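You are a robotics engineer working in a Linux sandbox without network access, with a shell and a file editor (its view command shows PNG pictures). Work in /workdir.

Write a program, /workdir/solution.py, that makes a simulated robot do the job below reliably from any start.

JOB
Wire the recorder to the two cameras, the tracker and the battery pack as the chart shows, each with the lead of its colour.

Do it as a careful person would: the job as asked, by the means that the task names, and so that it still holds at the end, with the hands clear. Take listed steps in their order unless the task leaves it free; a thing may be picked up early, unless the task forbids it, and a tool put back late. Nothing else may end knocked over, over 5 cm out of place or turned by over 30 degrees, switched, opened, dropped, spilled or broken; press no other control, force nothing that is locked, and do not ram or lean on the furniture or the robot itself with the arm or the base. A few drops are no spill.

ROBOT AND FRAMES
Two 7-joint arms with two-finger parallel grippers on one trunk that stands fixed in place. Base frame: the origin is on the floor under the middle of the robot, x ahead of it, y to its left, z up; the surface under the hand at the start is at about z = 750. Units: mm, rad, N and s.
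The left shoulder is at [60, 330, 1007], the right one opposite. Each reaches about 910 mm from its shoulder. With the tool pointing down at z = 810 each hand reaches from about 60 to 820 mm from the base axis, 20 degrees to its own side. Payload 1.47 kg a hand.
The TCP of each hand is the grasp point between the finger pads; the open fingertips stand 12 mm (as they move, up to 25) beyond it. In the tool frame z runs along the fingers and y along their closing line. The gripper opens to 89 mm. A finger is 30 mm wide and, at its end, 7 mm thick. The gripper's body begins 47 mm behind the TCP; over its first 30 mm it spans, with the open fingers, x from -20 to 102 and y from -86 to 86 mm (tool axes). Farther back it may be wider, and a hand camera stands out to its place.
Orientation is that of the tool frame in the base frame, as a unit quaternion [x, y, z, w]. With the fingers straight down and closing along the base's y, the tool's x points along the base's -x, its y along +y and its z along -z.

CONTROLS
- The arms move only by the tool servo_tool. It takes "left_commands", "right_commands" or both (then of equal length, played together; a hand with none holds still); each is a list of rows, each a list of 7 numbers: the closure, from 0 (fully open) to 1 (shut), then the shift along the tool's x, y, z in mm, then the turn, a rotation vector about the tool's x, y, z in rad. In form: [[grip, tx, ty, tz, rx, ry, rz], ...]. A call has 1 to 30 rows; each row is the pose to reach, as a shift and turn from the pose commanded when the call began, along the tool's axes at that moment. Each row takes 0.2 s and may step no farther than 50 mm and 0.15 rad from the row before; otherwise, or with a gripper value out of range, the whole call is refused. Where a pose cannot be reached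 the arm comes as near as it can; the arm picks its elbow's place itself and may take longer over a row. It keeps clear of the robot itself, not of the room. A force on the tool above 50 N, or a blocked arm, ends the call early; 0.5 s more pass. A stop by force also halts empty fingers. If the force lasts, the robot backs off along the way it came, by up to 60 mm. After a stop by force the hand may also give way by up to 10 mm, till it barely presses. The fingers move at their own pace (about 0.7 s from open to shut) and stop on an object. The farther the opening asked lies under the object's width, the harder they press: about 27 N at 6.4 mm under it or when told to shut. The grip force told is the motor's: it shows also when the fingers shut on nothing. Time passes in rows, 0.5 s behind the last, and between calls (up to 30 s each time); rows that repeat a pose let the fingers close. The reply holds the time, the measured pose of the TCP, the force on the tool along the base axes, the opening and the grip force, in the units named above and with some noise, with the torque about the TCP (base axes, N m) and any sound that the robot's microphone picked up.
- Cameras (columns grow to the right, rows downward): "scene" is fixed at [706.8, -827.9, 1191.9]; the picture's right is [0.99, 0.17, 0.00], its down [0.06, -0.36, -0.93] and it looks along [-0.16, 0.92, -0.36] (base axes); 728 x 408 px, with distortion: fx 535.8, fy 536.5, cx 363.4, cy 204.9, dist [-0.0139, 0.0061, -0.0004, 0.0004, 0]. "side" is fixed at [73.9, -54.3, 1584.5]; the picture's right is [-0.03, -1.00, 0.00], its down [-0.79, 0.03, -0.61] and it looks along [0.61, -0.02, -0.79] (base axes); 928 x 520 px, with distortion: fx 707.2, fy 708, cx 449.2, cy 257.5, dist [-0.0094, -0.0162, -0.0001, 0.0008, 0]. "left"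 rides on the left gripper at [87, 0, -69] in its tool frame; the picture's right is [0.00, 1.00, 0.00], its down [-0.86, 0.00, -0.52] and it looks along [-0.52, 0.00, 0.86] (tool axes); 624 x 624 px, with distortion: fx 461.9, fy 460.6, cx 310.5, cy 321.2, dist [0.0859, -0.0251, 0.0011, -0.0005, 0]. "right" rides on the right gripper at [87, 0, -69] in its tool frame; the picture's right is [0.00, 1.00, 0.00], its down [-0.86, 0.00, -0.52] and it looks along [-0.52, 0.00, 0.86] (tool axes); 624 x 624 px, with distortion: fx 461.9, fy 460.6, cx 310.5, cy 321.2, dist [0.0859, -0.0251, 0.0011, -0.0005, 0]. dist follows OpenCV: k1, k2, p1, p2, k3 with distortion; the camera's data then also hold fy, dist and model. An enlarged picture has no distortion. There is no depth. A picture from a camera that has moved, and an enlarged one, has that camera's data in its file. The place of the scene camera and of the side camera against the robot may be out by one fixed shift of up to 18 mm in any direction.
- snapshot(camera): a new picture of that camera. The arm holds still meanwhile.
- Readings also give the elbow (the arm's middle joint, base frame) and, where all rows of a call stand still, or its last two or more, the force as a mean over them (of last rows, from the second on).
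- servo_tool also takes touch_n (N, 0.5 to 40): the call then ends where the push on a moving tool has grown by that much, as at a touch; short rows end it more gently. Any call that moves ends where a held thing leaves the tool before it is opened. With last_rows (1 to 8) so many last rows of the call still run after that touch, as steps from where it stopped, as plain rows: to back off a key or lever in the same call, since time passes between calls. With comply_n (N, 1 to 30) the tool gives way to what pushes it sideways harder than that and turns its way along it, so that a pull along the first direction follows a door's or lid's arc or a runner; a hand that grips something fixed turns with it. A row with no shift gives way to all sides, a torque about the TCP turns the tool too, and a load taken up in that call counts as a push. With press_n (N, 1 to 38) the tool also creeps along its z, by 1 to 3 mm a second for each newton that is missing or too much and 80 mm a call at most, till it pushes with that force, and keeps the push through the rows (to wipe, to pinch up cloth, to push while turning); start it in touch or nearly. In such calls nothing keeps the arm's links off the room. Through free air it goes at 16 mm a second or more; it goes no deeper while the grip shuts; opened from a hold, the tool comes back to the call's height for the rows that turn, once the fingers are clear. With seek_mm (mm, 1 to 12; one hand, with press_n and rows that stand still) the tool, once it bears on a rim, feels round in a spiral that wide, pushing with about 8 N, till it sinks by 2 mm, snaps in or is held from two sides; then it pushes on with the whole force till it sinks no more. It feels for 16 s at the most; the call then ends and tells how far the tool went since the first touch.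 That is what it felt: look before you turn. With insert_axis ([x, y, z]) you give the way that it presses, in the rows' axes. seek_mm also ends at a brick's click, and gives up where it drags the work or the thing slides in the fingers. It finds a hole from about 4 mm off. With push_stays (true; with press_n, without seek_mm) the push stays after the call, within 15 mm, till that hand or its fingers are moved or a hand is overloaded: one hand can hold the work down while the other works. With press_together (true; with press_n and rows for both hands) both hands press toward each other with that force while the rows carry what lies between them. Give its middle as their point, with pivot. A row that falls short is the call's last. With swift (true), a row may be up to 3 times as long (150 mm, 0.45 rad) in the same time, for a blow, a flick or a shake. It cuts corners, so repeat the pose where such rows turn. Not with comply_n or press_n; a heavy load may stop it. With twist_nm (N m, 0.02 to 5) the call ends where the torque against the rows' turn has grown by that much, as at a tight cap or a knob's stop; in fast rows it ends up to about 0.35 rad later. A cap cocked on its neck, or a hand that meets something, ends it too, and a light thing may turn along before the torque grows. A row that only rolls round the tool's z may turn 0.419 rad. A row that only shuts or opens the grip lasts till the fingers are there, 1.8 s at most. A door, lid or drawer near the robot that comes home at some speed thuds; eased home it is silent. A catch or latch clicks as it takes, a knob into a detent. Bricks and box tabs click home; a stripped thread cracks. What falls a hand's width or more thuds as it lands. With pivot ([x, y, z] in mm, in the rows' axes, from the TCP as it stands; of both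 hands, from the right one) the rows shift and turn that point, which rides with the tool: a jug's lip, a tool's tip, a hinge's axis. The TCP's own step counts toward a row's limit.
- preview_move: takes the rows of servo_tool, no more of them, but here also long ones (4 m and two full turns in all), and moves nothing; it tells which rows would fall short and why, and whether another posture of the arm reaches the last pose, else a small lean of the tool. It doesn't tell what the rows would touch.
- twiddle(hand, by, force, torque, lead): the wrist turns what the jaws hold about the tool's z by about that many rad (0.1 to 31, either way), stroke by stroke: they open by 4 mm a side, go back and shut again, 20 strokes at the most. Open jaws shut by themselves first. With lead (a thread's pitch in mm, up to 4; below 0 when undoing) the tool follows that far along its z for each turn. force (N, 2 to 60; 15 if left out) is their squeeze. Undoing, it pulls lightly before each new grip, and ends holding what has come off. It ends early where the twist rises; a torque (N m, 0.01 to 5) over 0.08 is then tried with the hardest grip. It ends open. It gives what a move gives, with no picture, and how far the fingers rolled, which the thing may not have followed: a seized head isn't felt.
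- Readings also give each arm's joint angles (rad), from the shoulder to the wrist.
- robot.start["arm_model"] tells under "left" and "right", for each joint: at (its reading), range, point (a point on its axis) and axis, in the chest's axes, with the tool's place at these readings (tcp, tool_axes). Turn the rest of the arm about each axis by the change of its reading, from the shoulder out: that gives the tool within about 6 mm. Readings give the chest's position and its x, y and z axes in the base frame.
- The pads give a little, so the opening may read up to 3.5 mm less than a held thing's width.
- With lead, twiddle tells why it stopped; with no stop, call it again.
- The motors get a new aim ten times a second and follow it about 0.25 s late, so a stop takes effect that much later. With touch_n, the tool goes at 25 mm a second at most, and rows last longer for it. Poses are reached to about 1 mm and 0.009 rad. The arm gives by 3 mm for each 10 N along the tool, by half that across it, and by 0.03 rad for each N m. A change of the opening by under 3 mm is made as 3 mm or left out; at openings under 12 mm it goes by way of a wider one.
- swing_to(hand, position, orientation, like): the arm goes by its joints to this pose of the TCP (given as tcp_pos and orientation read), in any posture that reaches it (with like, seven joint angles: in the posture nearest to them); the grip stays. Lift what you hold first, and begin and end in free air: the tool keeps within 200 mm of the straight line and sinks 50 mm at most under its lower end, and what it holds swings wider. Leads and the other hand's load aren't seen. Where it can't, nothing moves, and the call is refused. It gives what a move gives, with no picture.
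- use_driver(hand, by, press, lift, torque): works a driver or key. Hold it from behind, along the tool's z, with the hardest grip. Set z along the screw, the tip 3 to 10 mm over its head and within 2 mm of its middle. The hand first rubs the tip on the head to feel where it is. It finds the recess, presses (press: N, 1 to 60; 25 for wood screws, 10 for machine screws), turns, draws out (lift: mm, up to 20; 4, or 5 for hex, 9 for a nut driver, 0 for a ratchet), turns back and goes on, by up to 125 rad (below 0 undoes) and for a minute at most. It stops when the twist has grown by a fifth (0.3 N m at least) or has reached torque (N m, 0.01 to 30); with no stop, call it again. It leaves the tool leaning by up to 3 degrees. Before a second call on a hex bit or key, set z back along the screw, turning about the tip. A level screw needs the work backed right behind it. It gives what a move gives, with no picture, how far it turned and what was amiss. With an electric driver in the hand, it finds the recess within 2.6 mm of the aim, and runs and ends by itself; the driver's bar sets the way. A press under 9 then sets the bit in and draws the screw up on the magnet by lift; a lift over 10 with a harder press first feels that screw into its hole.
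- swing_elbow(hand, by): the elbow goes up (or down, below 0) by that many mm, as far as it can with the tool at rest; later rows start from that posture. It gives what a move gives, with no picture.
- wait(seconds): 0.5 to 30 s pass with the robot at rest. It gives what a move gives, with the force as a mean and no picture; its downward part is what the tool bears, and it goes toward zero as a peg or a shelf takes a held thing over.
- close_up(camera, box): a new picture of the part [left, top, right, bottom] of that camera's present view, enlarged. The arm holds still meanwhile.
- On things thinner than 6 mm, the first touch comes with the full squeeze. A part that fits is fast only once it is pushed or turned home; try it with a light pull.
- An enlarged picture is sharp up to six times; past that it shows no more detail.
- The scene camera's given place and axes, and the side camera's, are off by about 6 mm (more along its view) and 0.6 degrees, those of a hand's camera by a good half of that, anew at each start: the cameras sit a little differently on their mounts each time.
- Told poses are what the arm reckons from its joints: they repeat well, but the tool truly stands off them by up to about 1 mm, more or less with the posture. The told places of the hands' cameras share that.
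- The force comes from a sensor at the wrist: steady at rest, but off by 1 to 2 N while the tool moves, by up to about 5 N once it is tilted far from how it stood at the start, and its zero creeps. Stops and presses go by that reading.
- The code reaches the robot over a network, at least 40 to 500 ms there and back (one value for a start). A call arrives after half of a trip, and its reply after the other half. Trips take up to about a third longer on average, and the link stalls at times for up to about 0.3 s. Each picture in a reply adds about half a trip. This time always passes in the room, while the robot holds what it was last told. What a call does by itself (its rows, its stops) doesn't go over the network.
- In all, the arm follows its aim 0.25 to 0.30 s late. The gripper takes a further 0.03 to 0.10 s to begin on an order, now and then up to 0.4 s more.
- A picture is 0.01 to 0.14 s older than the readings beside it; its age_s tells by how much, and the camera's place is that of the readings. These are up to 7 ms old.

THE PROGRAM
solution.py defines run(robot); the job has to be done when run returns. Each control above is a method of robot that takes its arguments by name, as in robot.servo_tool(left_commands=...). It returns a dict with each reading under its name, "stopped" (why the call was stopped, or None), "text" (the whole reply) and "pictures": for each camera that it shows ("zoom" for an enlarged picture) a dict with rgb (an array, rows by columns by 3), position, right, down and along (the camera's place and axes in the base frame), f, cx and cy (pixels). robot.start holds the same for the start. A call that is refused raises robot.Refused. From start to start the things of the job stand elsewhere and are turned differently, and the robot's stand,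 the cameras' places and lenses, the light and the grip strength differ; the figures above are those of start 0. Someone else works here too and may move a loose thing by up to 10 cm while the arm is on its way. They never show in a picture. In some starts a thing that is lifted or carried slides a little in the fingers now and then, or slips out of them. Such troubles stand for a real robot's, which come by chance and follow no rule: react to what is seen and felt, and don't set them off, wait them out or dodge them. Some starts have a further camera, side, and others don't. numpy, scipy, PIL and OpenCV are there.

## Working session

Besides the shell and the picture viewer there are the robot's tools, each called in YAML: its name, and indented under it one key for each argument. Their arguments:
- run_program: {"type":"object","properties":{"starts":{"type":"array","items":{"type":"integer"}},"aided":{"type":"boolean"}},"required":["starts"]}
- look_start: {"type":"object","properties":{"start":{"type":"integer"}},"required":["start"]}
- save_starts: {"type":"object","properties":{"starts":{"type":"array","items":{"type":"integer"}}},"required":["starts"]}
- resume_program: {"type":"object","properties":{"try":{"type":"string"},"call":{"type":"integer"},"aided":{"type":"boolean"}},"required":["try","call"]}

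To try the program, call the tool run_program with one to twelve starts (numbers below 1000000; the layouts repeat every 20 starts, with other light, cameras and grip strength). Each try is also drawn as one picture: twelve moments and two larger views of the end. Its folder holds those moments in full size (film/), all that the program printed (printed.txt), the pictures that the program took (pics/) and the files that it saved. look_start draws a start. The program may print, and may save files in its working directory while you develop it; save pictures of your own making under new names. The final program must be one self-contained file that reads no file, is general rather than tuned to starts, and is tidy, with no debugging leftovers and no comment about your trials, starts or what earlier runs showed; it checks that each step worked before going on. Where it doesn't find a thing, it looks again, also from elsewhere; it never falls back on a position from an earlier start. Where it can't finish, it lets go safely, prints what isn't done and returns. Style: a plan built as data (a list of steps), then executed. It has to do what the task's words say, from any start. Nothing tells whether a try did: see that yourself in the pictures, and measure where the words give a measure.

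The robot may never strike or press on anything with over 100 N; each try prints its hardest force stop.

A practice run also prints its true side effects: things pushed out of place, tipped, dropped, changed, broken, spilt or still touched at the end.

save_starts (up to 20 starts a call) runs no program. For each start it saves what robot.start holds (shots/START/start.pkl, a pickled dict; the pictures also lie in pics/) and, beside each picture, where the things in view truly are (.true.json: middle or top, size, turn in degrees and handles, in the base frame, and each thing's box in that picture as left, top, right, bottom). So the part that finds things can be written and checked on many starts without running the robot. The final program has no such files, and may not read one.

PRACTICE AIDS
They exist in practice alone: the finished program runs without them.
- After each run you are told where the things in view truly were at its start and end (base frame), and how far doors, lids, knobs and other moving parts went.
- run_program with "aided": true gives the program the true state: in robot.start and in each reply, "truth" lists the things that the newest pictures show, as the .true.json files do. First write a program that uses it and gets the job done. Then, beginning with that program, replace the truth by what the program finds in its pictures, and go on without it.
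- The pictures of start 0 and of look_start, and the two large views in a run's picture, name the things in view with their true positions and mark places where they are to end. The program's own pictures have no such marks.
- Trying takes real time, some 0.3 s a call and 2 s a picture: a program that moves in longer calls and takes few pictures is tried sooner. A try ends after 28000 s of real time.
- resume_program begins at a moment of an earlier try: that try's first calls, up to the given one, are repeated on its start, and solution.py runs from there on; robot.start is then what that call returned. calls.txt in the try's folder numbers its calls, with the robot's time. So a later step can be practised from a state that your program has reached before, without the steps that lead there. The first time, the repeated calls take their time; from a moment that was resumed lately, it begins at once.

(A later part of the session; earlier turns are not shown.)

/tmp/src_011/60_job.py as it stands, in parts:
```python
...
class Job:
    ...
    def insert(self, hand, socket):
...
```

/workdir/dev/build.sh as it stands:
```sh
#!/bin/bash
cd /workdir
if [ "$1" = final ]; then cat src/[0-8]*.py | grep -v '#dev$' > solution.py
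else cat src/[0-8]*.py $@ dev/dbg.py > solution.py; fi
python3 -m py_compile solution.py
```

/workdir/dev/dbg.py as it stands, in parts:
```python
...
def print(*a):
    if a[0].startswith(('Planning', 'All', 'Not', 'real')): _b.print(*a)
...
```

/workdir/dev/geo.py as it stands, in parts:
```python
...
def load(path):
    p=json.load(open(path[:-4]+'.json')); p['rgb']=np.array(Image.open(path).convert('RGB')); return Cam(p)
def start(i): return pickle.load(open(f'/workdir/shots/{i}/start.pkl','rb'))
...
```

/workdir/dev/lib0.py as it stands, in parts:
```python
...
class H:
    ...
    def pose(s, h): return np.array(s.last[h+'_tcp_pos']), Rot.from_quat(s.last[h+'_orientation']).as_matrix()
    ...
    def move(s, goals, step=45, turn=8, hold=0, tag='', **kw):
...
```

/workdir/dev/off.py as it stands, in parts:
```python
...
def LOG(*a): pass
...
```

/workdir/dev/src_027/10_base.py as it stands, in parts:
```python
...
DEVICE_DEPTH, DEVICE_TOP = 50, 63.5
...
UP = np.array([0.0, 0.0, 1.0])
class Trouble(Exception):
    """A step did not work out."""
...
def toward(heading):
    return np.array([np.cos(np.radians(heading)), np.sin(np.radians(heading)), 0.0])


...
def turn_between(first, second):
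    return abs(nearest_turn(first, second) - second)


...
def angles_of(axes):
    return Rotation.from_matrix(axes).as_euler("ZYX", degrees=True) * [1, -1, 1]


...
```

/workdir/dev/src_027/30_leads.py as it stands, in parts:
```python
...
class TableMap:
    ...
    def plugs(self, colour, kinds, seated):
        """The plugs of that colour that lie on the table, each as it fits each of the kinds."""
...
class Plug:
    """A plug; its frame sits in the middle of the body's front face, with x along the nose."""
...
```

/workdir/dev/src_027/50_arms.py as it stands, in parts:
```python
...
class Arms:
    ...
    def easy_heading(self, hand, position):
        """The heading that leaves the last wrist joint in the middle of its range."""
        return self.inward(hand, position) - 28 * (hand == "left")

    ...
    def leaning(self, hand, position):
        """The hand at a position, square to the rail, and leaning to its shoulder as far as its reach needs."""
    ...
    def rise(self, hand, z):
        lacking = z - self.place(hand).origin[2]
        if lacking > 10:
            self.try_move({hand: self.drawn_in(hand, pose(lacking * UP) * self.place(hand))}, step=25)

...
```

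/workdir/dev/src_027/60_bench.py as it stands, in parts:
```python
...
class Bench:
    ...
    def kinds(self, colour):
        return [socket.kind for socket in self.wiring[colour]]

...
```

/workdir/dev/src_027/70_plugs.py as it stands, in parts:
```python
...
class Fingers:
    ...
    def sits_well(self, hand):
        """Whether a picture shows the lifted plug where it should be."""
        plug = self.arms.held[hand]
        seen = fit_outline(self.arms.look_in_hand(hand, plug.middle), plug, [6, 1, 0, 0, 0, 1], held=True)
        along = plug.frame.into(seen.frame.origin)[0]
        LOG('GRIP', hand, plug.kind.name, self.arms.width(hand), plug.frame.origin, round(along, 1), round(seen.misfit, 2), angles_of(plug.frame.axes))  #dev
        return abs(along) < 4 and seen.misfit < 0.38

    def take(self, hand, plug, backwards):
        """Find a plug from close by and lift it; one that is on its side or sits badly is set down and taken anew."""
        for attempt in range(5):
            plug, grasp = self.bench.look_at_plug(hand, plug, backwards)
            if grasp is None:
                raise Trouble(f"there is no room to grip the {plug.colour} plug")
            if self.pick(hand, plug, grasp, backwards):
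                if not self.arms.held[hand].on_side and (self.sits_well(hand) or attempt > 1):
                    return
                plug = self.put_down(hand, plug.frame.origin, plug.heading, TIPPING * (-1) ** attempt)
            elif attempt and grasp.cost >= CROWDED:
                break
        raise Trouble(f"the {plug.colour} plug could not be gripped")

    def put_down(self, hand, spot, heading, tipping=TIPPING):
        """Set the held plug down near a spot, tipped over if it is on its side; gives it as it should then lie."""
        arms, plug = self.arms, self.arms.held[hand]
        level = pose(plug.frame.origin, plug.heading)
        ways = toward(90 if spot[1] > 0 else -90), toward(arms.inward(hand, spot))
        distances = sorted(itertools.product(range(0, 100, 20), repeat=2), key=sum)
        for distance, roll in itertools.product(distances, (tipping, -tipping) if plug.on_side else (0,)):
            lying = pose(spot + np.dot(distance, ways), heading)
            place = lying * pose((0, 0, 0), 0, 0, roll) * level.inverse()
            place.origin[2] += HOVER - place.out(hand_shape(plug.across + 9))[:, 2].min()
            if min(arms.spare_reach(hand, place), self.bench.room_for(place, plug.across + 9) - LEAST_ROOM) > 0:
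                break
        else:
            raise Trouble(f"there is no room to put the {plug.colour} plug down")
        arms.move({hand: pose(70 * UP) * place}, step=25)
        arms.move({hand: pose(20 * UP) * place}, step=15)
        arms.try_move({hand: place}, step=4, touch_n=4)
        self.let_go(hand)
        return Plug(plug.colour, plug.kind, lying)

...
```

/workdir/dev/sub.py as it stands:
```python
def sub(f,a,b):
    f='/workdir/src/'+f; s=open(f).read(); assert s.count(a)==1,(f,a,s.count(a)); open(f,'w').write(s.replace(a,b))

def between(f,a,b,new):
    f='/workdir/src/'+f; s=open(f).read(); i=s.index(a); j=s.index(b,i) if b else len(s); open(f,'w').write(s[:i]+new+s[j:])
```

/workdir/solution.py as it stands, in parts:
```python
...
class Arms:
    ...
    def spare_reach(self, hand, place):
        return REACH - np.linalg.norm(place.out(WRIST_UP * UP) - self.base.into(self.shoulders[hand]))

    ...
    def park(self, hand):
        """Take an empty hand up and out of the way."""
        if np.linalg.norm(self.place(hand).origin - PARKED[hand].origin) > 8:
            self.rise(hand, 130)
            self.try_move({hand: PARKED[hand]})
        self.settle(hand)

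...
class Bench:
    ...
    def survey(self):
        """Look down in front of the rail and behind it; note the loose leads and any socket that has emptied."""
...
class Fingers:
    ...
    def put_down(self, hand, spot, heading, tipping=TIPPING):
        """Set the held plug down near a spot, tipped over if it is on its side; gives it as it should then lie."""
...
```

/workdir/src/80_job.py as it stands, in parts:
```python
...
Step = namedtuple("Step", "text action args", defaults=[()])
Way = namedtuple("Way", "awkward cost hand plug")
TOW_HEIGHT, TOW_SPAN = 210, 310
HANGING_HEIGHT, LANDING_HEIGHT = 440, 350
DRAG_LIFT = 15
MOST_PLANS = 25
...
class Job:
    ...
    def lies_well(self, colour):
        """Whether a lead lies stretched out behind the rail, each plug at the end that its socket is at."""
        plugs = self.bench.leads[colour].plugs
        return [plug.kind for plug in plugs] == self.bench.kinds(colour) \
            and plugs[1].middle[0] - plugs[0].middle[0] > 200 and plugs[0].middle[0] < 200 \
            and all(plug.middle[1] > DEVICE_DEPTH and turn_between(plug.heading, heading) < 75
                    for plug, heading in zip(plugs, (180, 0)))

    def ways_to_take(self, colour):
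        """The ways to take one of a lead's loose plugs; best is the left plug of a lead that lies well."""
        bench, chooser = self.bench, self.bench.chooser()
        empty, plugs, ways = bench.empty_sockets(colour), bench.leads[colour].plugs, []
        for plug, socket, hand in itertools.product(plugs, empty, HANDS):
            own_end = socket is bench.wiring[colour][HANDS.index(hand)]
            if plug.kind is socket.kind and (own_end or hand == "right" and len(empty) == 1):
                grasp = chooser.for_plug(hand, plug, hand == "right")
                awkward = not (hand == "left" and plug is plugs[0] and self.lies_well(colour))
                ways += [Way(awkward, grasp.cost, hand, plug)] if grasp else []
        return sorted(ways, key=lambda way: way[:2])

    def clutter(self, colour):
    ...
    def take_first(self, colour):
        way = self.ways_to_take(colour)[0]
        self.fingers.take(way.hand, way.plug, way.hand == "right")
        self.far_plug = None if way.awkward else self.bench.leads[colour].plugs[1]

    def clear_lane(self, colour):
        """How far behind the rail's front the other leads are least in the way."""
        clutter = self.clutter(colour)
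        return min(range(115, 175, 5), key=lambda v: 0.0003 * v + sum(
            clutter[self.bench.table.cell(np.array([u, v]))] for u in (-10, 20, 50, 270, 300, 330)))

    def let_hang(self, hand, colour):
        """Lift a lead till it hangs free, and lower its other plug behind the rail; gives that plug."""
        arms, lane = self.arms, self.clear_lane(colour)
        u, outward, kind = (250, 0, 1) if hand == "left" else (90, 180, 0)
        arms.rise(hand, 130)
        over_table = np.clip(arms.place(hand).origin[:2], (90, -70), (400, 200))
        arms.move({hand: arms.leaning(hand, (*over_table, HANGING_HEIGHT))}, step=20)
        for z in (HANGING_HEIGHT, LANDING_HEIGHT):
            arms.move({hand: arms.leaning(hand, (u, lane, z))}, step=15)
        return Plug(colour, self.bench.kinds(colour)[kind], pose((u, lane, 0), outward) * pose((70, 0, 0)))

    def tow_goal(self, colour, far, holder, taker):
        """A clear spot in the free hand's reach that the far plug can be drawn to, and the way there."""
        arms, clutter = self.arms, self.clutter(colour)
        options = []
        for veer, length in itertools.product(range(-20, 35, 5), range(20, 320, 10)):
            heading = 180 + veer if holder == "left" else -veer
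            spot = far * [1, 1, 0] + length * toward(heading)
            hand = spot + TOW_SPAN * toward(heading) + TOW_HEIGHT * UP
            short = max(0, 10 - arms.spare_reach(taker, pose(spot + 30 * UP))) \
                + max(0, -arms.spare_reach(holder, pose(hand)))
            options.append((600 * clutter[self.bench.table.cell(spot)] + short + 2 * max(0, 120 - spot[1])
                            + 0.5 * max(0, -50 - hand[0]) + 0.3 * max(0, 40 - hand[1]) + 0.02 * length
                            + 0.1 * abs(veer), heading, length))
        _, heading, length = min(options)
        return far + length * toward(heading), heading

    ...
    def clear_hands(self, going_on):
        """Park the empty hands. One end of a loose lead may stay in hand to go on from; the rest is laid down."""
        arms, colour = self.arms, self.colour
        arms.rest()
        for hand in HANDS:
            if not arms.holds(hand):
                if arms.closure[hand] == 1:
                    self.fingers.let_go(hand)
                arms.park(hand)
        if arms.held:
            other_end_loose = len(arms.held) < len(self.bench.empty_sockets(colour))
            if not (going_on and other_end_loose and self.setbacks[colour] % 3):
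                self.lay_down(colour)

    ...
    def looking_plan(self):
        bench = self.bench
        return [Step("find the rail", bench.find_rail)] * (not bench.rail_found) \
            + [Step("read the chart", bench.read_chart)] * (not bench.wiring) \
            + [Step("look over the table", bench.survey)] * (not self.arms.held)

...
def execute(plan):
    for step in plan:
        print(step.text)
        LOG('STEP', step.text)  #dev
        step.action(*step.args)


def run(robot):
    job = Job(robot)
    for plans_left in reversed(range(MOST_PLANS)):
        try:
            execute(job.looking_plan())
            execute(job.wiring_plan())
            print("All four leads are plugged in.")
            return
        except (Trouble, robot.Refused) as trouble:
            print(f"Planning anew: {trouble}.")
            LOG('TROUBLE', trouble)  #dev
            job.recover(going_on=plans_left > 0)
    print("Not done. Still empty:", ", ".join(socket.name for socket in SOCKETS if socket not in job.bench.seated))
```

```bash
cd /workdir; cat > /tmp/e.py <<'EOF'
exec(open('/workdir/dev/sub.py').read())
sub('70_plugs.py', """                if not self.arms.held[hand].on_side and (self.sits_well(hand) or attempt > 1):
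                    return
""", """                on_side = self.arms.held[hand].on_side
                if not on_side and (self.sits_well(hand) or attempt > 1):
                    return
                if on_side and attempt > 1:
                    raise Trouble(f"the {plug.colour} plug stays on its side")
""")
sub('70_plugs.py', """        distances = sorted(itertools.product(range(0, 100, 20), repeat=2), key=sum)
        for distance, roll in itertools.product(distances, (tipping, -tipping) if plug.on_side else (0,)):
""", """        distances = sorted(itertools.product(range(-40, 140, 20), range(0, 100, 20)), key=np.linalg.norm)
        for roll, distance in itertools.product((tipping, -tipping) if plug.on_side else (0,), distances):
""")
sub('70_plugs.py', """        arms.move({hand: pose(70 * UP) * place}, step=25)
""", """        LOG('PUT', hand, roll, distance, place.origin)  #dev
        arms.move({hand: pose(70 * UP) * place}, step=25)
""")
sub('80_job.py', 'Way = namedtuple("Way", "awkward cost hand plug")', 'Way = namedtuple("Way", "on_side awkward cost hand plug")')
sub('80_job.py', 'HANGING_HEIGHT, LANDING_HEIGHT = 440, 350\n', 'HANGING_HEIGHT, LANDING_HEIGHT, OVERHANG = 440, 350, 70\n')
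sub('80_job.py', """            and all(plug.middle[1] > DEVICE_DEPTH and turn_between(plug.heading, heading) < 75
""", """            and all(plug.middle[1] > DEVICE_DEPTH and turn_between(plug.heading, heading) < 75 and not plug.on_side
""")
sub('80_job.py', """                ways += [Way(awkward, grasp.cost, hand, plug)] if grasp else []
        return sorted(ways, key=lambda way: way[:2])
""", """                ways += [Way(plug.on_side, awkward, grasp.cost, hand, plug)] if grasp else []
        return sorted(ways, key=lambda way: way[:3])
""")
sub('80_job.py', """        way = self.ways_to_take(colour)[0]
        self.fingers.take(way.hand, way.plug, way.hand == "right")
        self.far_plug = None if way.awkward else self.bench.leads[colour].plugs[1]
""", """        \"\"\"Take a lead's first plug. Only a lead that lies well, with nothing on it, can be towed from where it is.\"\"\"
        way, lead = self.ways_to_take(colour)[0], self.bench.leads[colour]
        self.fingers.take(way.hand, way.plug, way.hand == "right")
        self.far_plug = None if way.awkward or lead.covers else lead.plugs[1]
""")
between('80_job.py', "    def let_hang(self", "    def tow_goal(self", '''    def hanging_place(self, hand, spot):
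        """The hand's place that has a lead hang over a spot, with the lower plug's broad side square to the rail."""
        arms, plug = self.arms, self.arms.held[hand]
        options = []
        for turn in range(-100, 110, 10):
            position = spot + OVERHANG * toward(180 + turn + plug.heading)
            place = arms.leaning(hand, position) * pose((0, 0, 0), turn)
            ahead, left, up = (place * plug.frame).axes.T
            broad = up if plug.on_side else left
            skew = abs(broad - (ahead + UP) * broad[2] / (1 + ahead[2]))[0]
            if turn_between(180 + turn, arms.easy_heading(hand, position)) < 125:
                options.append((skew + 0.002 * abs(turn), turn, place))
        LOG('HANG', hand, min(options)[:2], min(options)[2].origin, angles_of(min(options)[2].axes))  #dev
        return min(options)[2]

    def let_hang(self, hand, colour):
        """Lift a lead till it hangs free, and bring its other plug down flat behind the rail; gives that plug."""
        arms, lane = self.arms, self.clear_lane(colour)
        u, outward, kind = (320, 0, 1) if hand == "left" else (20, 180, 0)
        arms.rise(hand, 130)
        over_table = np.clip(arms.place(hand).origin[:2], (90, -70), (400, 200))
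        arms.move({hand: arms.leaning(hand, (*over_table, HANGING_HEIGHT))}, step=20)
        spot = np.array([u, lane, 0])
        for point in (spot + HANGING_HEIGHT * UP, spot - 60 * toward(outward) + LANDING_HEIGHT * UP):
            arms.move({hand: self.hanging_place(hand, point)}, step=15, turn=5)
        return Plug(colour, self.bench.kinds(colour)[kind], pose(spot - 15 * toward(outward), outward))

''')
sub('80_job.py', """            if not (going_on and other_end_loose and self.setbacks[colour] % 3):
""", """            flat = not any(plug.on_side for plug in arms.held.values())
            if not (going_on and other_end_loose and flat and self.setbacks[colour] % 3):
""")
sub('80_job.py', """    print("Not done. Still empty:\"""", """    with contextlib.suppress(Trouble, robot.Refused):
        execute(job.looking_plan())
    print("Not done. Still empty:\"""")
EOF
python3 /tmp/e.py; cat dev/sub.py; dev/build.sh; python3 dev/lint.py; sed -n '/def hanging_place/,/def tow_goal/p' src/80_job.py | head -n 40; cat dev/lib0.py dev/off.py | head -n 60
```

```text
def sub(f,a,b):
    f='/workdir/src/'+f; s=open(f).read(); assert s.count(a)==1,(f,a,s.count(a)); open(f,'w').write(s.replace(a,b))

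def between(f,a,b,new):
    f='/workdir/src/'+f; s=open(f).read(); i=s.index(a); j=s.index(b,i) if b else len(s); open(f,'w').write(s[:i]+new+s[j:])
undefined set()
unused ['last'] ['_']
unknown members set()
long [1529, 1532, 1545, 1554, 1555, 1556, 1561]
    def hanging_place(self, hand, spot):
        """The hand's place that has a lead hang over a spot, with the lower plug's broad side square to the rail."""
        arms, plug = self.arms, self.arms.held[hand]
        options = []
        for turn in range(-100, 110, 10):
            position = spot + OVERHANG * toward(180 + turn + plug.heading)
            place = arms.leaning(hand, position) * pose((0, 0, 0), turn)
            ahead, left, up = (place * plug.frame).axes.T
            broad = up if plug.on_side else left
            skew = abs(broad - (ahead + UP) * broad[2] / (1 + ahead[2]))[0]
            if turn_between(180 + turn, arms.easy_heading(hand, position)) < 125:
                options.append((skew + 0.002 * abs(turn), turn, place))
        LOG('HANG', hand, min(options)[:2], min(options)[2].origin, angles_of(min(options)[2].axes))  #dev
        return min(options)[2]

    def let_hang(self, hand, colour):
        """Lift a lead till it hangs free, and bring its other plug down flat behind the rail; gives that plug."""
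        arms, lane = self.arms, self.clear_lane(colour)
        u, outward, kind = (320, 0, 1) if hand == "left" else (20, 180, 0)
        arms.rise(hand, 130)
        over_table = np.clip(arms.place(hand).origin[:2], (90, -70), (400, 200))
        arms.move({hand: arms.leaning(hand, (*over_table, HANGING_HEIGHT))}, step=20)
        spot = np.array([u, lane, 0])
        for point in (spot + HANGING_HEIGHT * UP, spot - 60 * toward(outward) + LANDING_HEIGHT * UP):
            arms.move({hand: self.hanging_place(hand, point)}, step=15, turn=5)
        return Plug(colour, self.bench.kinds(colour)[kind], pose(spot - 15 * toward(outward), outward))

    def tow_goal(self, colour, far, holder, taker):
import numpy as np, time, pickle
from scipy.spatial.transform import Rotation as Rot
np.set_printoptions(precision=2, suppress=True, linewidth=200)
def frame(heading, pitch=0.0, roll=0.0):
    return Rot.from_euler('ZYX', [heading, -pitch, roll], degrees=True).as_matrix() @ np.diag([-1., 1, -1])
def angles(R):
    a = Rot.from_matrix(R @ np.diag([-1., 1, -1])).as_euler('ZYX', degrees=True); a[1] *= -1; return a
U = np.array([.7071,-.7071,0]); V = np.array([.7071,.7071,0]); Z=np.array([0,0,1.]); O=np.array([401,25,750.])
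def P(u,v,z): return O+u*U+v*V+z*Z
def uvz(p): return np.array([(p-O)@U,(p-O)@V,(p-O)@Z])
class H:
    def __init__(s, robot):
        s.r = robot; s.last = robot.start; s.grip = {h: 0. if robot.start[h+'_gripper_width']>80 else 1. for h in ('left','right')}; s.cmd={}
        for h in s.grip: s.sync(h)
    def pose(s, h): return np.array(s.last[h+'_tcp_pos']), Rot.from_quat(s.last[h+'_orientation']).as_matrix()
    def sync(s,h):
        p,R=s.pose(h); a=angles(R)
        if h in s.cmd: a[0]+=360*round((s.cmd[h][1][0]-a[0])/360)
        s.cmd[h]=(p,a)
    def show(s,h,tag=''):
        p,R=s.pose(h); l=s.last; f=np.array(l[h+'_contact_force'])
        print(f"{l['time_s']:.1f} {tag} {h[0]} uvz",uvz(p),'err',uvz(p)-uvz(s.cmd[h][0]),'ang',angles(R),'F',np.array([f@U,f@V,f[2]]),'w',l[h+'_gripper_width'],l[h+'_finger_force'],'q',np.array(l[h+'_joint angles']), l['stopped'])
        for line in l['text'].split('\n'):
            if not any(line.startswith(k) for k in ('time_s','left_','right_','chest','left joints','right joints','truth')): print('    ',line)
    def move(s, goals, step=45, turn=8, hold=0, tag='', **kw):
        n=1
        for h,(p,a) in goals.items():
            p0,a0=s.cmd[h]; da=np.array(a)-a0
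            n=max(n,int(np.ceil(max(np.linalg.norm(p-p0)/step,np.abs(da).sum()/turn))))
        st={h:s.cmd[h] for h in goals}; done=0
        while done<n:
            m=min(n-done,30-hold); cmds={}; ends={}
            for h,(p,a) in goals.items():
                p0,a0=st[h]; pc,ac=s.cmd[h]; Rc=frame(*ac); rows=[]
                for k in range(done+1,done+m+1):
                    pk=p0+(p-p0)*k/n; ak=a0+(np.array(a)-a0)*k/n
                    w=Rot.from_matrix(Rc.T@frame(*ak)).as_rotvec()
                    if rows and np.linalg.norm(w)>2.5 and np.dot(w,rows[-1][4:])<0: w=w*(1-2*np.pi/np.linalg.norm(w))
                    rows.append([float(x) for x in (s.grip[h],*(Rc.T@(pk-pc)),*w)])
                cmds[h+'_commands']=rows+[rows[-1]]*hold; ends[h]=(pk,ak)
            s.last=s.r.servo_tool(**cmds,**kw); done+=m
            s.cmd.update(ends)
            for h in goals: s.show(h,tag)
            if s.last['stopped'] or 'out of reach' in s.last['text'] or 'press_n' in kw:
                for h in goals: s.sync(h)
                return False
        return True
    def go(s,h,p,a=None,**kw): return s.move({h:(np.array(p,float),s.cmd[h][1] if a is None else np.array(a,float))},**kw)
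    def by(s,h,d,**kw): return s.go(h,s.cmd[h][0]+d,**kw)
    def jaws(s,h,mm):
        s.grip[h]=float(np.clip(1-mm/89,0,1))
        s.last=s.r.servo_tool(**{h+'_commands':[[s.grip[h],0,0,0,0,0,0]]}); s.show(h,f'jaws {mm}')
    def snap(s,c): return s.r.snapshot(camera=c)
    def wait(s,t,h): s.last=s.r.wait(seconds=t); s.show(h,'wait')
def truth(h,name):
    r=h.r.snapshot(camera='side')
    out=[t for t in r['truth']['things'] if t['name']==name] if isinstance(r['truth'],dict) else [t for t in r['truth'] if t['name']==name]
    for t in out: print(name,uvz(np.array(t['centre'])),t['yaw'],t['tilt'],t['size'])
    return sorted(out,key=lambda t:uvz(np.array(t['centre']))[0])
def hd(a): return np.array([np.cos(np.radians(a)),np.sin(np.radians(a)),0])
```

```bash
cd /workdir; cat > /tmp/e.py <<'EOF'
exec(open('/workdir/dev/sub.py').read())
sub('80_job.py', """        spot = np.array([u, lane, 0])
        for point in (spot + HANGING_HEIGHT * UP, spot - 60 * toward(outward) + LANDING_HEIGHT * UP):
            arms.move({hand: self.hanging_place(hand, point)}, step=15, turn=5)
        return Plug(colour, self.bench.kinds(colour)[kind], pose(spot - 15 * toward(outward), outward))
""", """        hanging = self.hanging_place(hand, np.array([u, lane, HANGING_HEIGHT]))
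        for place in (hanging, pose(-60 * toward(outward) - 90 * UP) * hanging):
            arms.move({hand: place}, step=15, turn=5)
        return Plug(colour, self.bench.kinds(colour)[kind], pose((u, lane, 0), outward) * pose((-15, 0, 0)))
""")
sub('80_job.py', 'HANGING_HEIGHT, LANDING_HEIGHT, OVERHANG = 440, 350, 70\n', 'HANGING_HEIGHT, OVERHANG = 440, 70\n')
s=open('/workdir/dev/dbg.py').read()
s=s.replace("def run(robot):\n", '''SABOTAGE = {80: {'yellow': 50}, 83: {'yellow': -50}, 84: {'blue': 50, 'red': -50}, 85: {'red': 50, 'blue': -50}, 86: {'yellow': 0, 'blue': 0}, 88: {'red': 0, 'yellow': -50},
            90: {'yellow': 50, 'red': 50}, 92: {'blue': 50, 'yellow': -50}}
_todo = {}
_ready = Job.make_ready
def _make_ready(self, colour):
    _ready(self, colour)
    if colour in _todo:
        tip = _todo.pop(colour); arms = self.arms
        self.take_first(colour)
        (hand, p), = arms.held.items()
        arms.held[hand] = Plug(p.colour, p.kind, p.frame, True)
        self.let_hang(hand, colour)
        lane = self.clear_lane(colour)
        end = (np.array([-10, lane, 0]), 180) if hand == 'left' else (np.array([320, lane, 0]), 0)
        for z in (200, 110): arms.move({hand: arms.leaning(hand, end[0] + z * UP)}, step=25)
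        if not tip: arms.held[hand] = p
        self.fingers.put_down(hand, *end, tip)
        arms.park(hand); self.bench.survey(); LOG('FAULT sabotaged', colour, tip)
        _ready(self, colour)
Job.make_ready = _make_ready
def run(robot):
    import os; _todo.update(SABOTAGE.get(int(os.getcwd().split('start')[-1]), {}))
''')
open('/workdir/dev/dbg.py','w').write(s)
EOF
python3 /tmp/e.py; dev/build.sh; python3 dev/lint.py; mkdir -p /tmp/w && cd /tmp/w && python3 - <<'EOF'
import sys,pickle; sys.path.insert(0,'/workdir')
import solution as S, numpy as np
S.LOG=lambda *a: __import__('builtins').print(*a)
class R: pass
r=R(); r.start=pickle.load(open('/workdir/shots/209/start.pkl','rb'))
j=S.Job(r); j.arms.base=S._TRUE
for hand in S.HANDS:
  for side in (False,True):
    for lane in (115,170):
        j.arms.held={hand:S.Plug('yellow',S.NET,S.pose((20*(1 if hand=='left' else -1),0,-19),0 if hand=='left' else 180),side)}
        p=j.hanging_place(hand,np.array([320 if hand=='left' else 20,lane,440])); print('   ',side,lane,j.arms.spare_reach(hand,p))
EOF
```

```text
undefined set()
unused ['last'] ['_']
unknown members set()
long [1529, 1532, 1545, 1554, 1555, 1556, 1561, 1578]
HANG left (np.float64(0.17445256022431044), 0) [250. 115. 440.] [177.63 -34.25  -7.68]
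    False 115 10.26744949672593
HANG left (np.float64(0.10710864850324557), 10) [251.06 157.84 440.  ] [-171.33  -39.86   -3.67]
    False 170 23.001368378923758
HANG left (np.float64(0.1428510205102345), 50) [275.    61.38 440.  ] [-122.41  -27.85   29.95]
    True 115 17.99637811388402
HANG left (np.float64(0.10624600020180312), -40) [266.38 215.   440.  ] [131.89 -21.83 -40.38]
    True 170 18.17268994442395
HANG right (np.float64(0.10838573722080132), -10) [ 88.94 102.84 440.  ] [170.08   0.64 -14.99]
    False 115 24.271101400244106
HANG right (np.float64(0.04491210606561238), -20) [ 85.78 146.06 440.  ] [160.77   4.5  -19.51]
    False 170 10.815872862653237
HANG right (np.float64(0.18592333864228802), 90) [ 20. 185. 440.] [-89.88 -30.     0.46]
    True 115 25.160289430354737
HANG right (np.float64(0.18691631647342777), 90) [ 20. 240. 440.] [-89.77 -40.     0.62]
    True 170 22.843219522615755
```

run_program:
  starts: [209,89,91,81,87,80,83,84,86]
  aided: true

```text
start 209: the program ran to its end; ended at 736 s after 463 calls; force stops 0; side effects: none; picture: runs/030_start209/film.png
truly, at the start (base frame, mm): yellow lead middle [639.0, 25.0, 753.0]; yellow plug middle [787.0, -89.0, 757.0], turned -122.0 degrees; yellow plug middle [497.0, 150.0, 757.0], turned 53.0 degrees; red lead middle [613.0, -93.0, 752.0]; red plug middle [473.0, 36.0, 755.0], turned 47.0 degrees; red plug middle [753.0, -221.0, 755.0], turned -133.0 degrees; blue lead middle [749.0, 3.0, 752.0]; blue plug middle [889.0, -126.0, 755.0], turned -133.0 degrees; blue plug middle [610.0, 132.0, 755.0], turned 47.0 degrees; green lead middle [722.0, -67.0, 753.0]; green plug middle [586.0, 61.0, 757.0], turned 46.0 degrees; green plug middle [852.0, -204.0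, 756.0], turned -136.0 degrees
truly, at the end (base frame, mm): yellow lead middle [385.0, -116.0, 767.0]; yellow plug middle [507.0, -101.0, 786.0], turned -45.0 degrees; yellow plug middle [391.0, 16.0, 786.0], turned -44.0 degrees; red lead middle [528.0, -259.0, 767.0]; red plug middle [534.0, -131.0, 786.0], turned -45.0 degrees; red plug middle [646.0, -245.0, 786.0], turned -45.0 degrees; blue lead middle [444.0, -175.0, 767.0]; blue plug middle [563.0, -159.0, 786.0], turned -44.0 degrees; blue plug middle [449.0, -47.0, 786.0], turned -45.0 degrees; green lead middle [592.0, -318.0, 766.0]; green plug middle [591.0, -187.0, 786.0], turned -45.0 degrees; green plug middle [708.0, -304.0, 786.0], turned -45.0 degrees; shipping label middle [877.0, -340.0, 825.0], turned -45.0 degrees; camera box middle [785.0, -439.0, 771.0], turned -41.0 degrees; label feeder middle [895.0, -321.0, 787.0], turned -45.0 degrees
truly, parts that move: return carton left bottom flap turns from 90 (shut) to 0 (open) degrees: 0 at the start, 0 to 0 on the way, 0 at the end; return carton left wall turns from 90 (shut) to 0 (open) degrees: 2 at the start, 2 to 2 on the way, 2 at the end
All four leads are plugged in.
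real 582 calls 463

start 89: the program ran to its end; ended at 899 s after 487 calls; force stops 0; side effects: none; picture: runs/030_start89/film.png
truly, at the start (base frame, mm): yellow lead middle [639.0, 25.0, 753.0]; yellow plug middle [787.0, -89.0, 757.0], turned -122.0 degrees; yellow plug middle [497.0, 150.0, 757.0], turned 53.0 degrees; red lead middle [613.0, -93.0, 752.0]; red plug middle [473.0, 36.0, 755.0], turned 47.0 degrees; red plug middle [753.0, -221.0, 755.0], turned -133.0 degrees; blue lead middle [749.0, 3.0, 752.0]; blue plug middle [889.0, -126.0, 755.0], turned -133.0 degrees; blue plug middle [610.0, 132.0, 755.0], turned 47.0 degrees; green lead middle [722.0, -67.0, 753.0]; green plug middle [586.0, 61.0, 757.0], turned 46.0 degrees; green plug middle [852.0, -204.0, 756.0], turned -136.0 degrees; wiring chart middle [779.0, 178.0, 883.0], turned -42.0 degrees
truly, at the end (base frame, mm): yellow lead middle [385.0, -116.0, 767.0]; yellow plug middle [507.0, -101.0, 785.0], turned -45.0 degrees; yellow plug middle [391.0, 16.0, 786.0], turned -44.0 degrees; red lead middle [528.0, -259.0, 767.0]; red plug middle [534.0, -130.0, 786.0], turned -45.0 degrees; red plug middle [646.0, -245.0, 785.0], turned -45.0 degrees; blue lead middle [444.0, -175.0, 767.0]; blue plug middle [563.0, -159.0, 786.0], turned -45.0 degrees; blue plug middle [448.0, -47.0, 786.0], turned -45.0 degrees; green lead middle [592.0, -319.0, 764.0]; green plug middle [591.0, -187.0, 786.0], turned -45.0 degrees; green plug middle [707.0, -304.0, 785.0], turned -45.0 degrees; shipping label middle [877.0, -340.0, 825.0], turned -45.0 degrees; camera box middle [785.0, -439.0, 771.0], turned -41.0 degrees; label feeder middle [895.0, -321.0, 787.0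], turned -45.0 degrees; return carton left wall middle [969.0, -530.0, 759.0], turned to 2.0 degrees (shut 90.0, open 0.0)
truly, parts that move: return carton left wall turns from 90 (shut) to 0 (open) degrees: 2 at the start, 2 to 2 on the way, 2 at the end; return carton left top flap turns from 90 (shut) to 0 (open) degrees: 0 at the start, 0 to 0 on the way, 0 at the end
All four leads are plugged in.
real 640 calls 487

start 91: the program ran to its end; ended at 692 s after 479 calls; force stops 0; side effects: none; picture: runs/030_start91/film.png
truly, at the start (base frame, mm): yellow lead middle [686.0, 79.0, 753.0]; yellow plug middle [839.0, -36.0, 757.0], turned -131.0 degrees; yellow plug middle [532.0, 194.0, 757.0], turned 51.0 degrees; red lead middle [585.0, -25.0, 752.0]; red plug middle [460.0, 118.0, 755.0], turned 41.0 degrees; red plug middle [710.0, -168.0, 755.0], turned -139.0 degrees; blue lead middle [768.0, -7.0, 753.0]; blue plug middle [882.0, -153.0, 755.0], turned -137.0 degrees; blue plug middle [634.0, 107.0, 755.0], turned 69.0 degrees; green lead middle [676.0, -24.0, 752.0]; green plug middle [541.0, 111.0, 756.0], turned 45.0 degrees; green plug middle [811.0, -159.0, 756.0], turned -135.0 degrees
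truly, at the end (base frame, mm): yellow lead middle [385.0, -115.0, 767.0]; yellow plug middle [507.0, -101.0, 786.0], turned -45.0 degrees; yellow plug middle [391.0, 16.0, 786.0], turned -45.0 degrees; red lead middle [529.0, -260.0, 767.0]; red plug middle [534.0, -131.0, 786.0], turned -45.0 degrees; red plug middle [646.0, -245.0, 786.0], turned -45.0 degrees; blue lead middle [445.0, -173.0, 764.0]; blue plug middle [562.0, -159.0, 786.0], turned -45.0 degrees; blue plug middle [448.0, -47.0, 786.0], turned -45.0 degrees; green lead middle [587.0, -317.0, 768.0]; green plug middle [591.0, -187.0, 786.0], turned -45.0 degrees; green plug middle [707.0, -304.0, 787.0], turned -45.0 degrees; shipping label middle [877.0, -340.0, 825.0], turned -45.0 degrees; camera box middle [785.0, -439.0, 771.0], turned -41.0 degrees; label feeder middle [895.0, -321.0, 787.0], turned -45.0 degrees; return carton left bottom flap middle [905.0, -594.0, 759.0], turned to 0.0 degrees (shut 90.0, open 0.0)
truly, parts that move: return carton left bottom flap turns from 90 (shut) to 0 (open) degrees: 0 at the start, 0 to 0 on the way, 0 at the end; return carton left wall turns from 90 (shut) to 0 (open) degrees: 2 at the start, 2 to 2 on the way, 2 at the end
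All four leads are plugged in.
real 557 calls 479

start 81: the program ran to its end; ended at 868 s after 527 calls; force stops 0; side effects: none; picture: runs/030_start81/film.png
truly, at the start (base frame, mm): yellow lead middle [680.0, 30.0, 753.0]; yellow plug middle [821.0, -100.0, 757.0], turned -137.0 degrees; yellow plug middle [537.0, 158.0, 757.0], turned 46.0 degrees; red lead middle [618.0, -48.0, 752.0]; red plug middle [484.0, 87.0, 755.0], turned 45.0 degrees; red plug middle [751.0, -183.0, 755.0], turned -135.0 degrees; blue lead middle [743.0, 16.0, 752.0]; blue plug middle [878.0, -119.0, 755.0], turned -135.0 degrees; blue plug middle [609.0, 150.0, 755.0], turned 45.0 degrees; green lead middle [740.0, -53.0, 753.0]; green plug middle [591.0, 61.0, 756.0], turned 54.0 degrees; green plug middle [884.0, -176.0, 756.0], turned -128.0 degrees
truly, at the end (base frame, mm): yellow lead middle [385.0, -116.0, 767.0]; yellow plug middle [507.0, -101.0, 786.0], turned -46.0 degrees; yellow plug middle [391.0, 16.0, 786.0], turned -45.0 degrees; red lead middle [528.0, -259.0, 766.0]; red plug middle [534.0, -131.0, 786.0], turned -45.0 degrees; red plug middle [646.0, -245.0, 786.0], turned -45.0 degrees; blue lead middle [447.0, -174.0, 764.0]; blue plug middle [562.0, -159.0, 786.0], turned -45.0 degrees; blue plug middle [448.0, -47.0, 786.0], turned -45.0 degrees; green lead middle [590.0, -317.0, 767.0]; green plug middle [591.0, -187.0, 786.0], turned -45.0 degrees; green plug middle [707.0, -304.0, 786.0], turned -45.0 degrees; shipping label middle [877.0, -340.0, 825.0], turned -45.0 degrees; camera box middle [785.0, -439.0, 771.0], turned -41.0 degrees; label feeder middle [895.0, -321.0, 787.0], turned -45.0 degrees; return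 carton left bottom flap middle [905.0, -594.0, 759.0], turned to 0.0 degrees (shut 90.0, open 0.0)
truly, parts that move: return carton left bottom flap turns from 90 (shut) to 0 (open) degrees: 0 at the start, 0 to 0 on the way, 0 at the end; return carton left wall turns from 90 (shut) to 0 (open) degrees: 2 at the start, 2 to 2 on the way, 2 at the end
All four leads are plugged in.
real 659 calls 527

start 87: the program ran to its end; ended at 815 s after 506 calls; force stops 0; side effects: none; picture: runs/030_start87/film.png
truly, at the start (base frame, mm): yellow lead middle [706.0, 14.0, 753.0]; yellow plug middle [851.0, -112.0, 757.0], turned -131.0 degrees; yellow plug middle [561.0, 140.0, 757.0], turned 49.0 degrees; red lead middle [588.0, -32.0, 753.0]; red plug middle [471.0, 117.0, 755.0], turned 39.0 degrees; red plug middle [708.0, -177.0, 755.0], turned -140.0 degrees; blue lead middle [745.0, 29.0, 752.0]; blue plug middle [886.0, -98.0, 755.0], turned -132.0 degrees; blue plug middle [604.0, 156.0, 755.0], turned 48.0 degrees; green lead middle [647.0, -96.0, 753.0]; green plug middle [500.0, 20.0, 756.0], turned 56.0 degrees; green plug middle [791.0, -219.0, 756.0], turned -130.0 degrees
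truly, at the end (base frame, mm): yellow lead middle [385.0, -115.0, 767.0]; yellow plug middle [507.0, -101.0, 786.0], turned -45.0 degrees; yellow plug middle [391.0, 16.0, 786.0], turned -45.0 degrees; red lead middle [527.0, -259.0, 767.0]; red plug middle [534.0, -131.0, 786.0], turned -45.0 degrees; red plug middle [646.0, -245.0, 785.0], turned -45.0 degrees; blue lead middle [442.0, -174.0, 767.0]; blue plug middle [563.0, -159.0, 786.0], turned -45.0 degrees; blue plug middle [448.0, -47.0, 785.0], turned -45.0 degrees; green lead middle [587.0, -317.0, 767.0]; green plug middle [591.0, -187.0, 786.0], turned -45.0 degrees; green plug middle [707.0, -304.0, 786.0], turned -45.0 degrees; shipping label middle [877.0, -340.0, 825.0], turned -45.0 degrees; camera box middle [785.0, -439.0, 771.0], turned -41.0 degrees; label feeder middle [895.0, -321.0, 787.0], turned -45.0 degrees; return carton left bottom flap middle [905.0, -594.0, 759.0], turned to 0.0 degrees (shut 90.0, open 0.0)
truly, parts that move: return carton left bottom flap turns from 90 (shut) to 0 (open) degrees: 0 at the start, 0 to 0 on the way, 0 at the end; return carton left wall turns from 90 (shut) to 0 (open) degrees: 2 at the start, 2 to 2 on the way, 2 at the end
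All four leads are plugged in.
real 594 calls 506

start 80: the program ran to its end; ended at 1172 s after 643 calls; force stops 1, the hardest at 50 N; side effects: none; picture: runs/030_start80/film.png
truly, at the start (base frame, mm): yellow lead middle [623.0, 4.0, 753.0]; yellow plug middle [783.0, -101.0, 757.0], turned -126.0 degrees; yellow plug middle [462.0, 110.0, 757.0], turned 57.0 degrees; red lead middle [638.0, -93.0, 752.0]; red plug middle [488.0, 25.0, 755.0], turned 52.0 degrees; red plug middle [787.0, -209.0, 755.0], turned -128.0 degrees; blue lead middle [725.0, 32.0, 752.0]; blue plug middle [857.0, -106.0, 755.0], turned -136.0 degrees; blue plug middle [594.0, 168.0, 755.0], turned 44.0 degrees; green lead middle [695.0, -26.0, 752.0]; green plug middle [563.0, 111.0, 756.0], turned 44.0 degrees; green plug middle [829.0, -161.0, 756.0], turned -132.0 degrees; wiring chart middle [792.0, 158.0, 883.0], turned -44.0 degrees
truly, at the end (base frame, mm): yellow lead middle [400.0, -108.0, 763.0]; yellow plug middle [507.0, -101.0, 785.0], turned -45.0 degrees; yellow plug middle [391.0, 16.0, 786.0], turned -45.0 degrees; red lead middle [527.0, -259.0, 768.0]; red plug middle [534.0, -131.0, 786.0], turned -45.0 degrees; red plug middle [646.0, -245.0, 785.0], turned -45.0 degrees; blue lead middle [443.0, -174.0, 766.0]; blue plug middle [562.0, -159.0, 786.0], turned -45.0 degrees; blue plug middle [448.0, -47.0, 786.0], turned -45.0 degrees; green lead middle [587.0, -318.0, 766.0]; green plug middle [591.0, -187.0, 786.0], turned -45.0 degrees; green plug middle [707.0, -304.0, 785.0], turned -45.0 degrees; shipping label middle [877.0, -340.0, 825.0], turned -45.0 degrees; camera box middle [785.0, -439.0, 771.0], turned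 -41.0 degrees; label feeder middle [895.0, -321.0, 787.0], turned -45.0 degrees; return carton left bottom flap middle [905.0, -594.0, 759.0], turned to 0.0 degrees (shut 90.0, open 0.0)
truly, parts that move: return carton left bottom flap turns from 90 (shut) to 0 (open) degrees: 0 at the start, 0 to 0 on the way, 0 at the end; return carton left wall turns from 90 (shut) to 0 (open) degrees: 2 at the start, 2 to 2 on the way, 2 at the end
All four leads are plugged in.
real 844 calls 643

start 83: the program ran to its end; ended at 1721 s after 924 calls; force stops 0; side effects: none; picture: runs/030_start83/film.png
truly, at the start (base frame, mm): yellow lead middle [652.0, 42.0, 753.0]; yellow plug middle [794.0, -88.0, 757.0], turned -132.0 degrees; yellow plug middle [509.0, 171.0, 757.0], turned 48.0 degrees; red lead middle [605.0, -61.0, 752.0]; red plug middle [489.0, 90.0, 755.0], turned 38.0 degrees; red plug middle [722.0, -210.0, 755.0], turned -142.0 degrees; blue lead middle [722.0, 32.0, 752.0]; blue plug middle [859.0, -100.0, 755.0], turned -134.0 degrees; blue plug middle [587.0, 164.0, 755.0], turned 46.0 degrees; green lead middle [715.0, -56.0, 752.0]; green plug middle [582.0, 82.0, 756.0], turned 44.0 degrees; green plug middle [850.0, -190.0, 756.0], turned -136.0 degrees
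truly, at the end (base frame, mm): yellow lead middle [610.0, 98.0, 755.0]; yellow plug middle [695.0, -20.0, 759.0], turned 175.0 degrees; yellow plug middle [505.0, 146.0, 760.0], turned 39.0 degrees; red lead middle [528.0, -259.0, 768.0]; red plug middle [534.0, -131.0, 786.0], turned -45.0 degrees; red plug middle [646.0, -245.0, 786.0], turned -45.0 degrees; blue lead middle [444.0, -175.0, 767.0]; blue plug middle [562.0, -159.0, 785.0], turned -45.0 degrees; blue plug middle [448.0, -47.0, 786.0], turned -45.0 degrees; green lead middle [587.0, -318.0, 766.0]; green plug middle [591.0, -187.0, 786.0], turned -45.0 degrees; green plug middle [707.0, -304.0, 785.0], turned -45.0 degrees; shipping label middle [877.0, -340.0, 825.0], turned -45.0 degrees; camera box middle [785.0, -439.0, 771.0], turned -41.0 degrees; label feeder middle [895.0, -321.0, 787.0], turned -45.0 degrees; return carton left bottom flap middle [905.0, -594.0, 759.0], turned to 0.0 degrees (shut 90.0, open 0.0)
truly, parts that move: return carton left bottom flap turns from 90 (shut) to 0 (open) degrees: 0 at the start, 0 to 0 on the way, 0 at the end; return carton left wall turns from 90 (shut) to 0 (open) degrees: 2 at the start, 2 to 2 on the way, 2 at the end
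Planning anew: the yellow plug stays on its side.
Planning anew: the yellow plug is not where it was.
Planning anew: the yellow plug is not where it was.
Planning anew: the yellow plug is not where it was.
Planning anew: the yellow plug could not be gripped.
Planning anew: the yellow plug could not be gripped.
Planning anew: the yellow plug could not be gripped.
Planning anew: the yellow plug could not be gripped.
Not done. Still empty: tracker, recorder NET
real 1202 calls 924

start 84: the program ran to its end; ended at 1440 s after 724 calls; force stops 0; side effects: none; picture: runs/030_start84/film.png
truly, at the start (base frame, mm): yellow lead middle [625.0, 16.0, 753.0]; yellow plug middle [782.0, -87.0, 757.0], turned -117.0 degrees; yellow plug middle [482.0, 142.0, 757.0], turned 49.0 degrees; red lead middle [634.0, -108.0, 752.0]; red plug middle [504.0, 31.0, 755.0], turned 43.0 degrees; red plug middle [763.0, -246.0, 755.0], turned -137.0 degrees; blue lead middle [744.0, 7.0, 752.0]; blue plug middle [879.0, -127.0, 755.0], turned -135.0 degrees; blue plug middle [609.0, 140.0, 755.0], turned 45.0 degrees; green lead middle [709.0, -48.0, 752.0]; green plug middle [578.0, 91.0, 756.0], turned 40.0 degrees; green plug middle [846.0, -182.0, 756.0], turned -134.0 degrees
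truly, at the end (base frame, mm): yellow lead middle [385.0, -116.0, 766.0]; yellow plug middle [507.0, -101.0, 786.0], turned -45.0 degrees; yellow plug middle [391.0, 16.0, 786.0], turned -45.0 degrees; red lead middle [632.0, 84.0, 757.0]; red plug middle [522.0, 165.0, 764.0], turned 96.0 degrees; red plug middle [735.0, -56.0, 755.0], turned -131.0 degrees; blue lead middle [446.0, -164.0, 769.0]; blue plug middle [562.0, -159.0, 786.0], turned -45.0 degrees; blue plug middle [448.0, -47.0, 786.0], turned -45.0 degrees; green lead middle [587.0, -318.0, 767.0]; green plug middle [591.0, -187.0, 786.0], turned -45.0 degrees; green plug middle [708.0, -304.0, 786.0], turned -45.0 degrees; shipping label middle [877.0, -340.0, 825.0], turned -45.0 degrees; camera box middle [785.0, -439.0, 771.0], turned -41.0 degrees; label feeder middle [895.0, -321.0, 787.0], turned -45.0 degrees; return carton left bottom flap middle [905.0, -594.0, 759.0], turned to 0.0 degrees (shut 90.0, open 0.0)
truly, parts that move: return carton left bottom flap turns from 90 (shut) to 0 (open) degrees: 0 at the start, 0 to 0 on the way, 0 at the end; return carton left wall turns from 90 (shut) to 0 (open) degrees: 2 at the start, 2 to 2 on the way, 2 at the end
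Planning anew: the blue plug is not where it was.
Planning anew: a hand did not get where it was sent.
Planning anew: the red plug is not where it was.
Planning anew: the red plug is not where it was.
Planning anew: the red plug is not where it was.
Planning anew: the red plug is not where it was.
Planning anew: the red plug is not where it was.
Planning anew: the red plug is not where it was.
Not done. Still empty: recorder CAM A, camera A
real 914 calls 724

start 86: the program ran to its end; ended at 1215 s after 675 calls; force stops 0; side effects: none; picture: runs/030_start86/film.png
truly, at the start (base frame, mm): yellow lead middle [630.0, 18.0, 753.0]; yellow plug middle [786.0, -87.0, 757.0], turned -138.0 degrees; yellow plug middle [497.0, 152.0, 757.0], turned 29.0 degrees; red lead middle [599.0, -35.0, 752.0]; red plug middle [465.0, 100.0, 755.0], turned 45.0 degrees; red plug middle [732.0, -170.0, 755.0], turned -135.0 degrees; blue lead middle [747.0, -11.0, 752.0]; blue plug middle [874.0, -153.0, 755.0], turned -139.0 degrees; blue plug middle [637.0, 143.0, 755.0], turned 26.0 degrees; green lead middle [644.0, 45.0, 753.0]; green plug middle [544.0, 204.0, 756.0], turned 29.0 degrees; green plug middle [749.0, -111.0, 756.0], turned -137.0 degrees
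truly, at the end (base frame, mm): yellow lead middle [392.0, -117.0, 763.0]; yellow plug middle [507.0, -101.0, 786.0], turned -45.0 degrees; yellow plug middle [391.0, 16.0, 786.0], turned -45.0 degrees; red lead middle [528.0, -259.0, 766.0]; red plug middle [534.0, -131.0, 785.0], turned -45.0 degrees; red plug middle [646.0, -245.0, 785.0], turned -45.0 degrees; blue lead middle [451.0, -178.0, 767.0]; blue plug middle [562.0, -159.0, 786.0], turned -45.0 degrees; blue plug middle [448.0, -47.0, 786.0], turned -45.0 degrees; green lead middle [586.0, -317.0, 768.0]; green plug middle [591.0, -187.0, 786.0], turned -45.0 degrees; green plug middle [707.0, -304.0, 786.0], turned -45.0 degrees; shipping label middle [877.0, -340.0, 825.0], turned -45.0 degrees; camera box middle [785.0, -439.0, 771.0], turned -41.0 degrees; label feeder middle [895.0, -321.0, 787.0], turned -45.0 degrees; return carton left bottom flap middle [905.0, -594.0, 759.0], turned to 0.0 degrees (shut 90.0, open 0.0)
truly, parts that move: return carton left bottom flap turns from 90 (shut) to 0 (open) degrees: 0 at the start, 0 to 0 on the way, 0 at the end; return carton left wall turns from 90 (shut) to 0 (open) degrees: 2 at the start, 2 to 2 on the way, 2 at the end
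All four leads are plugged in.
real 848 calls 675
```

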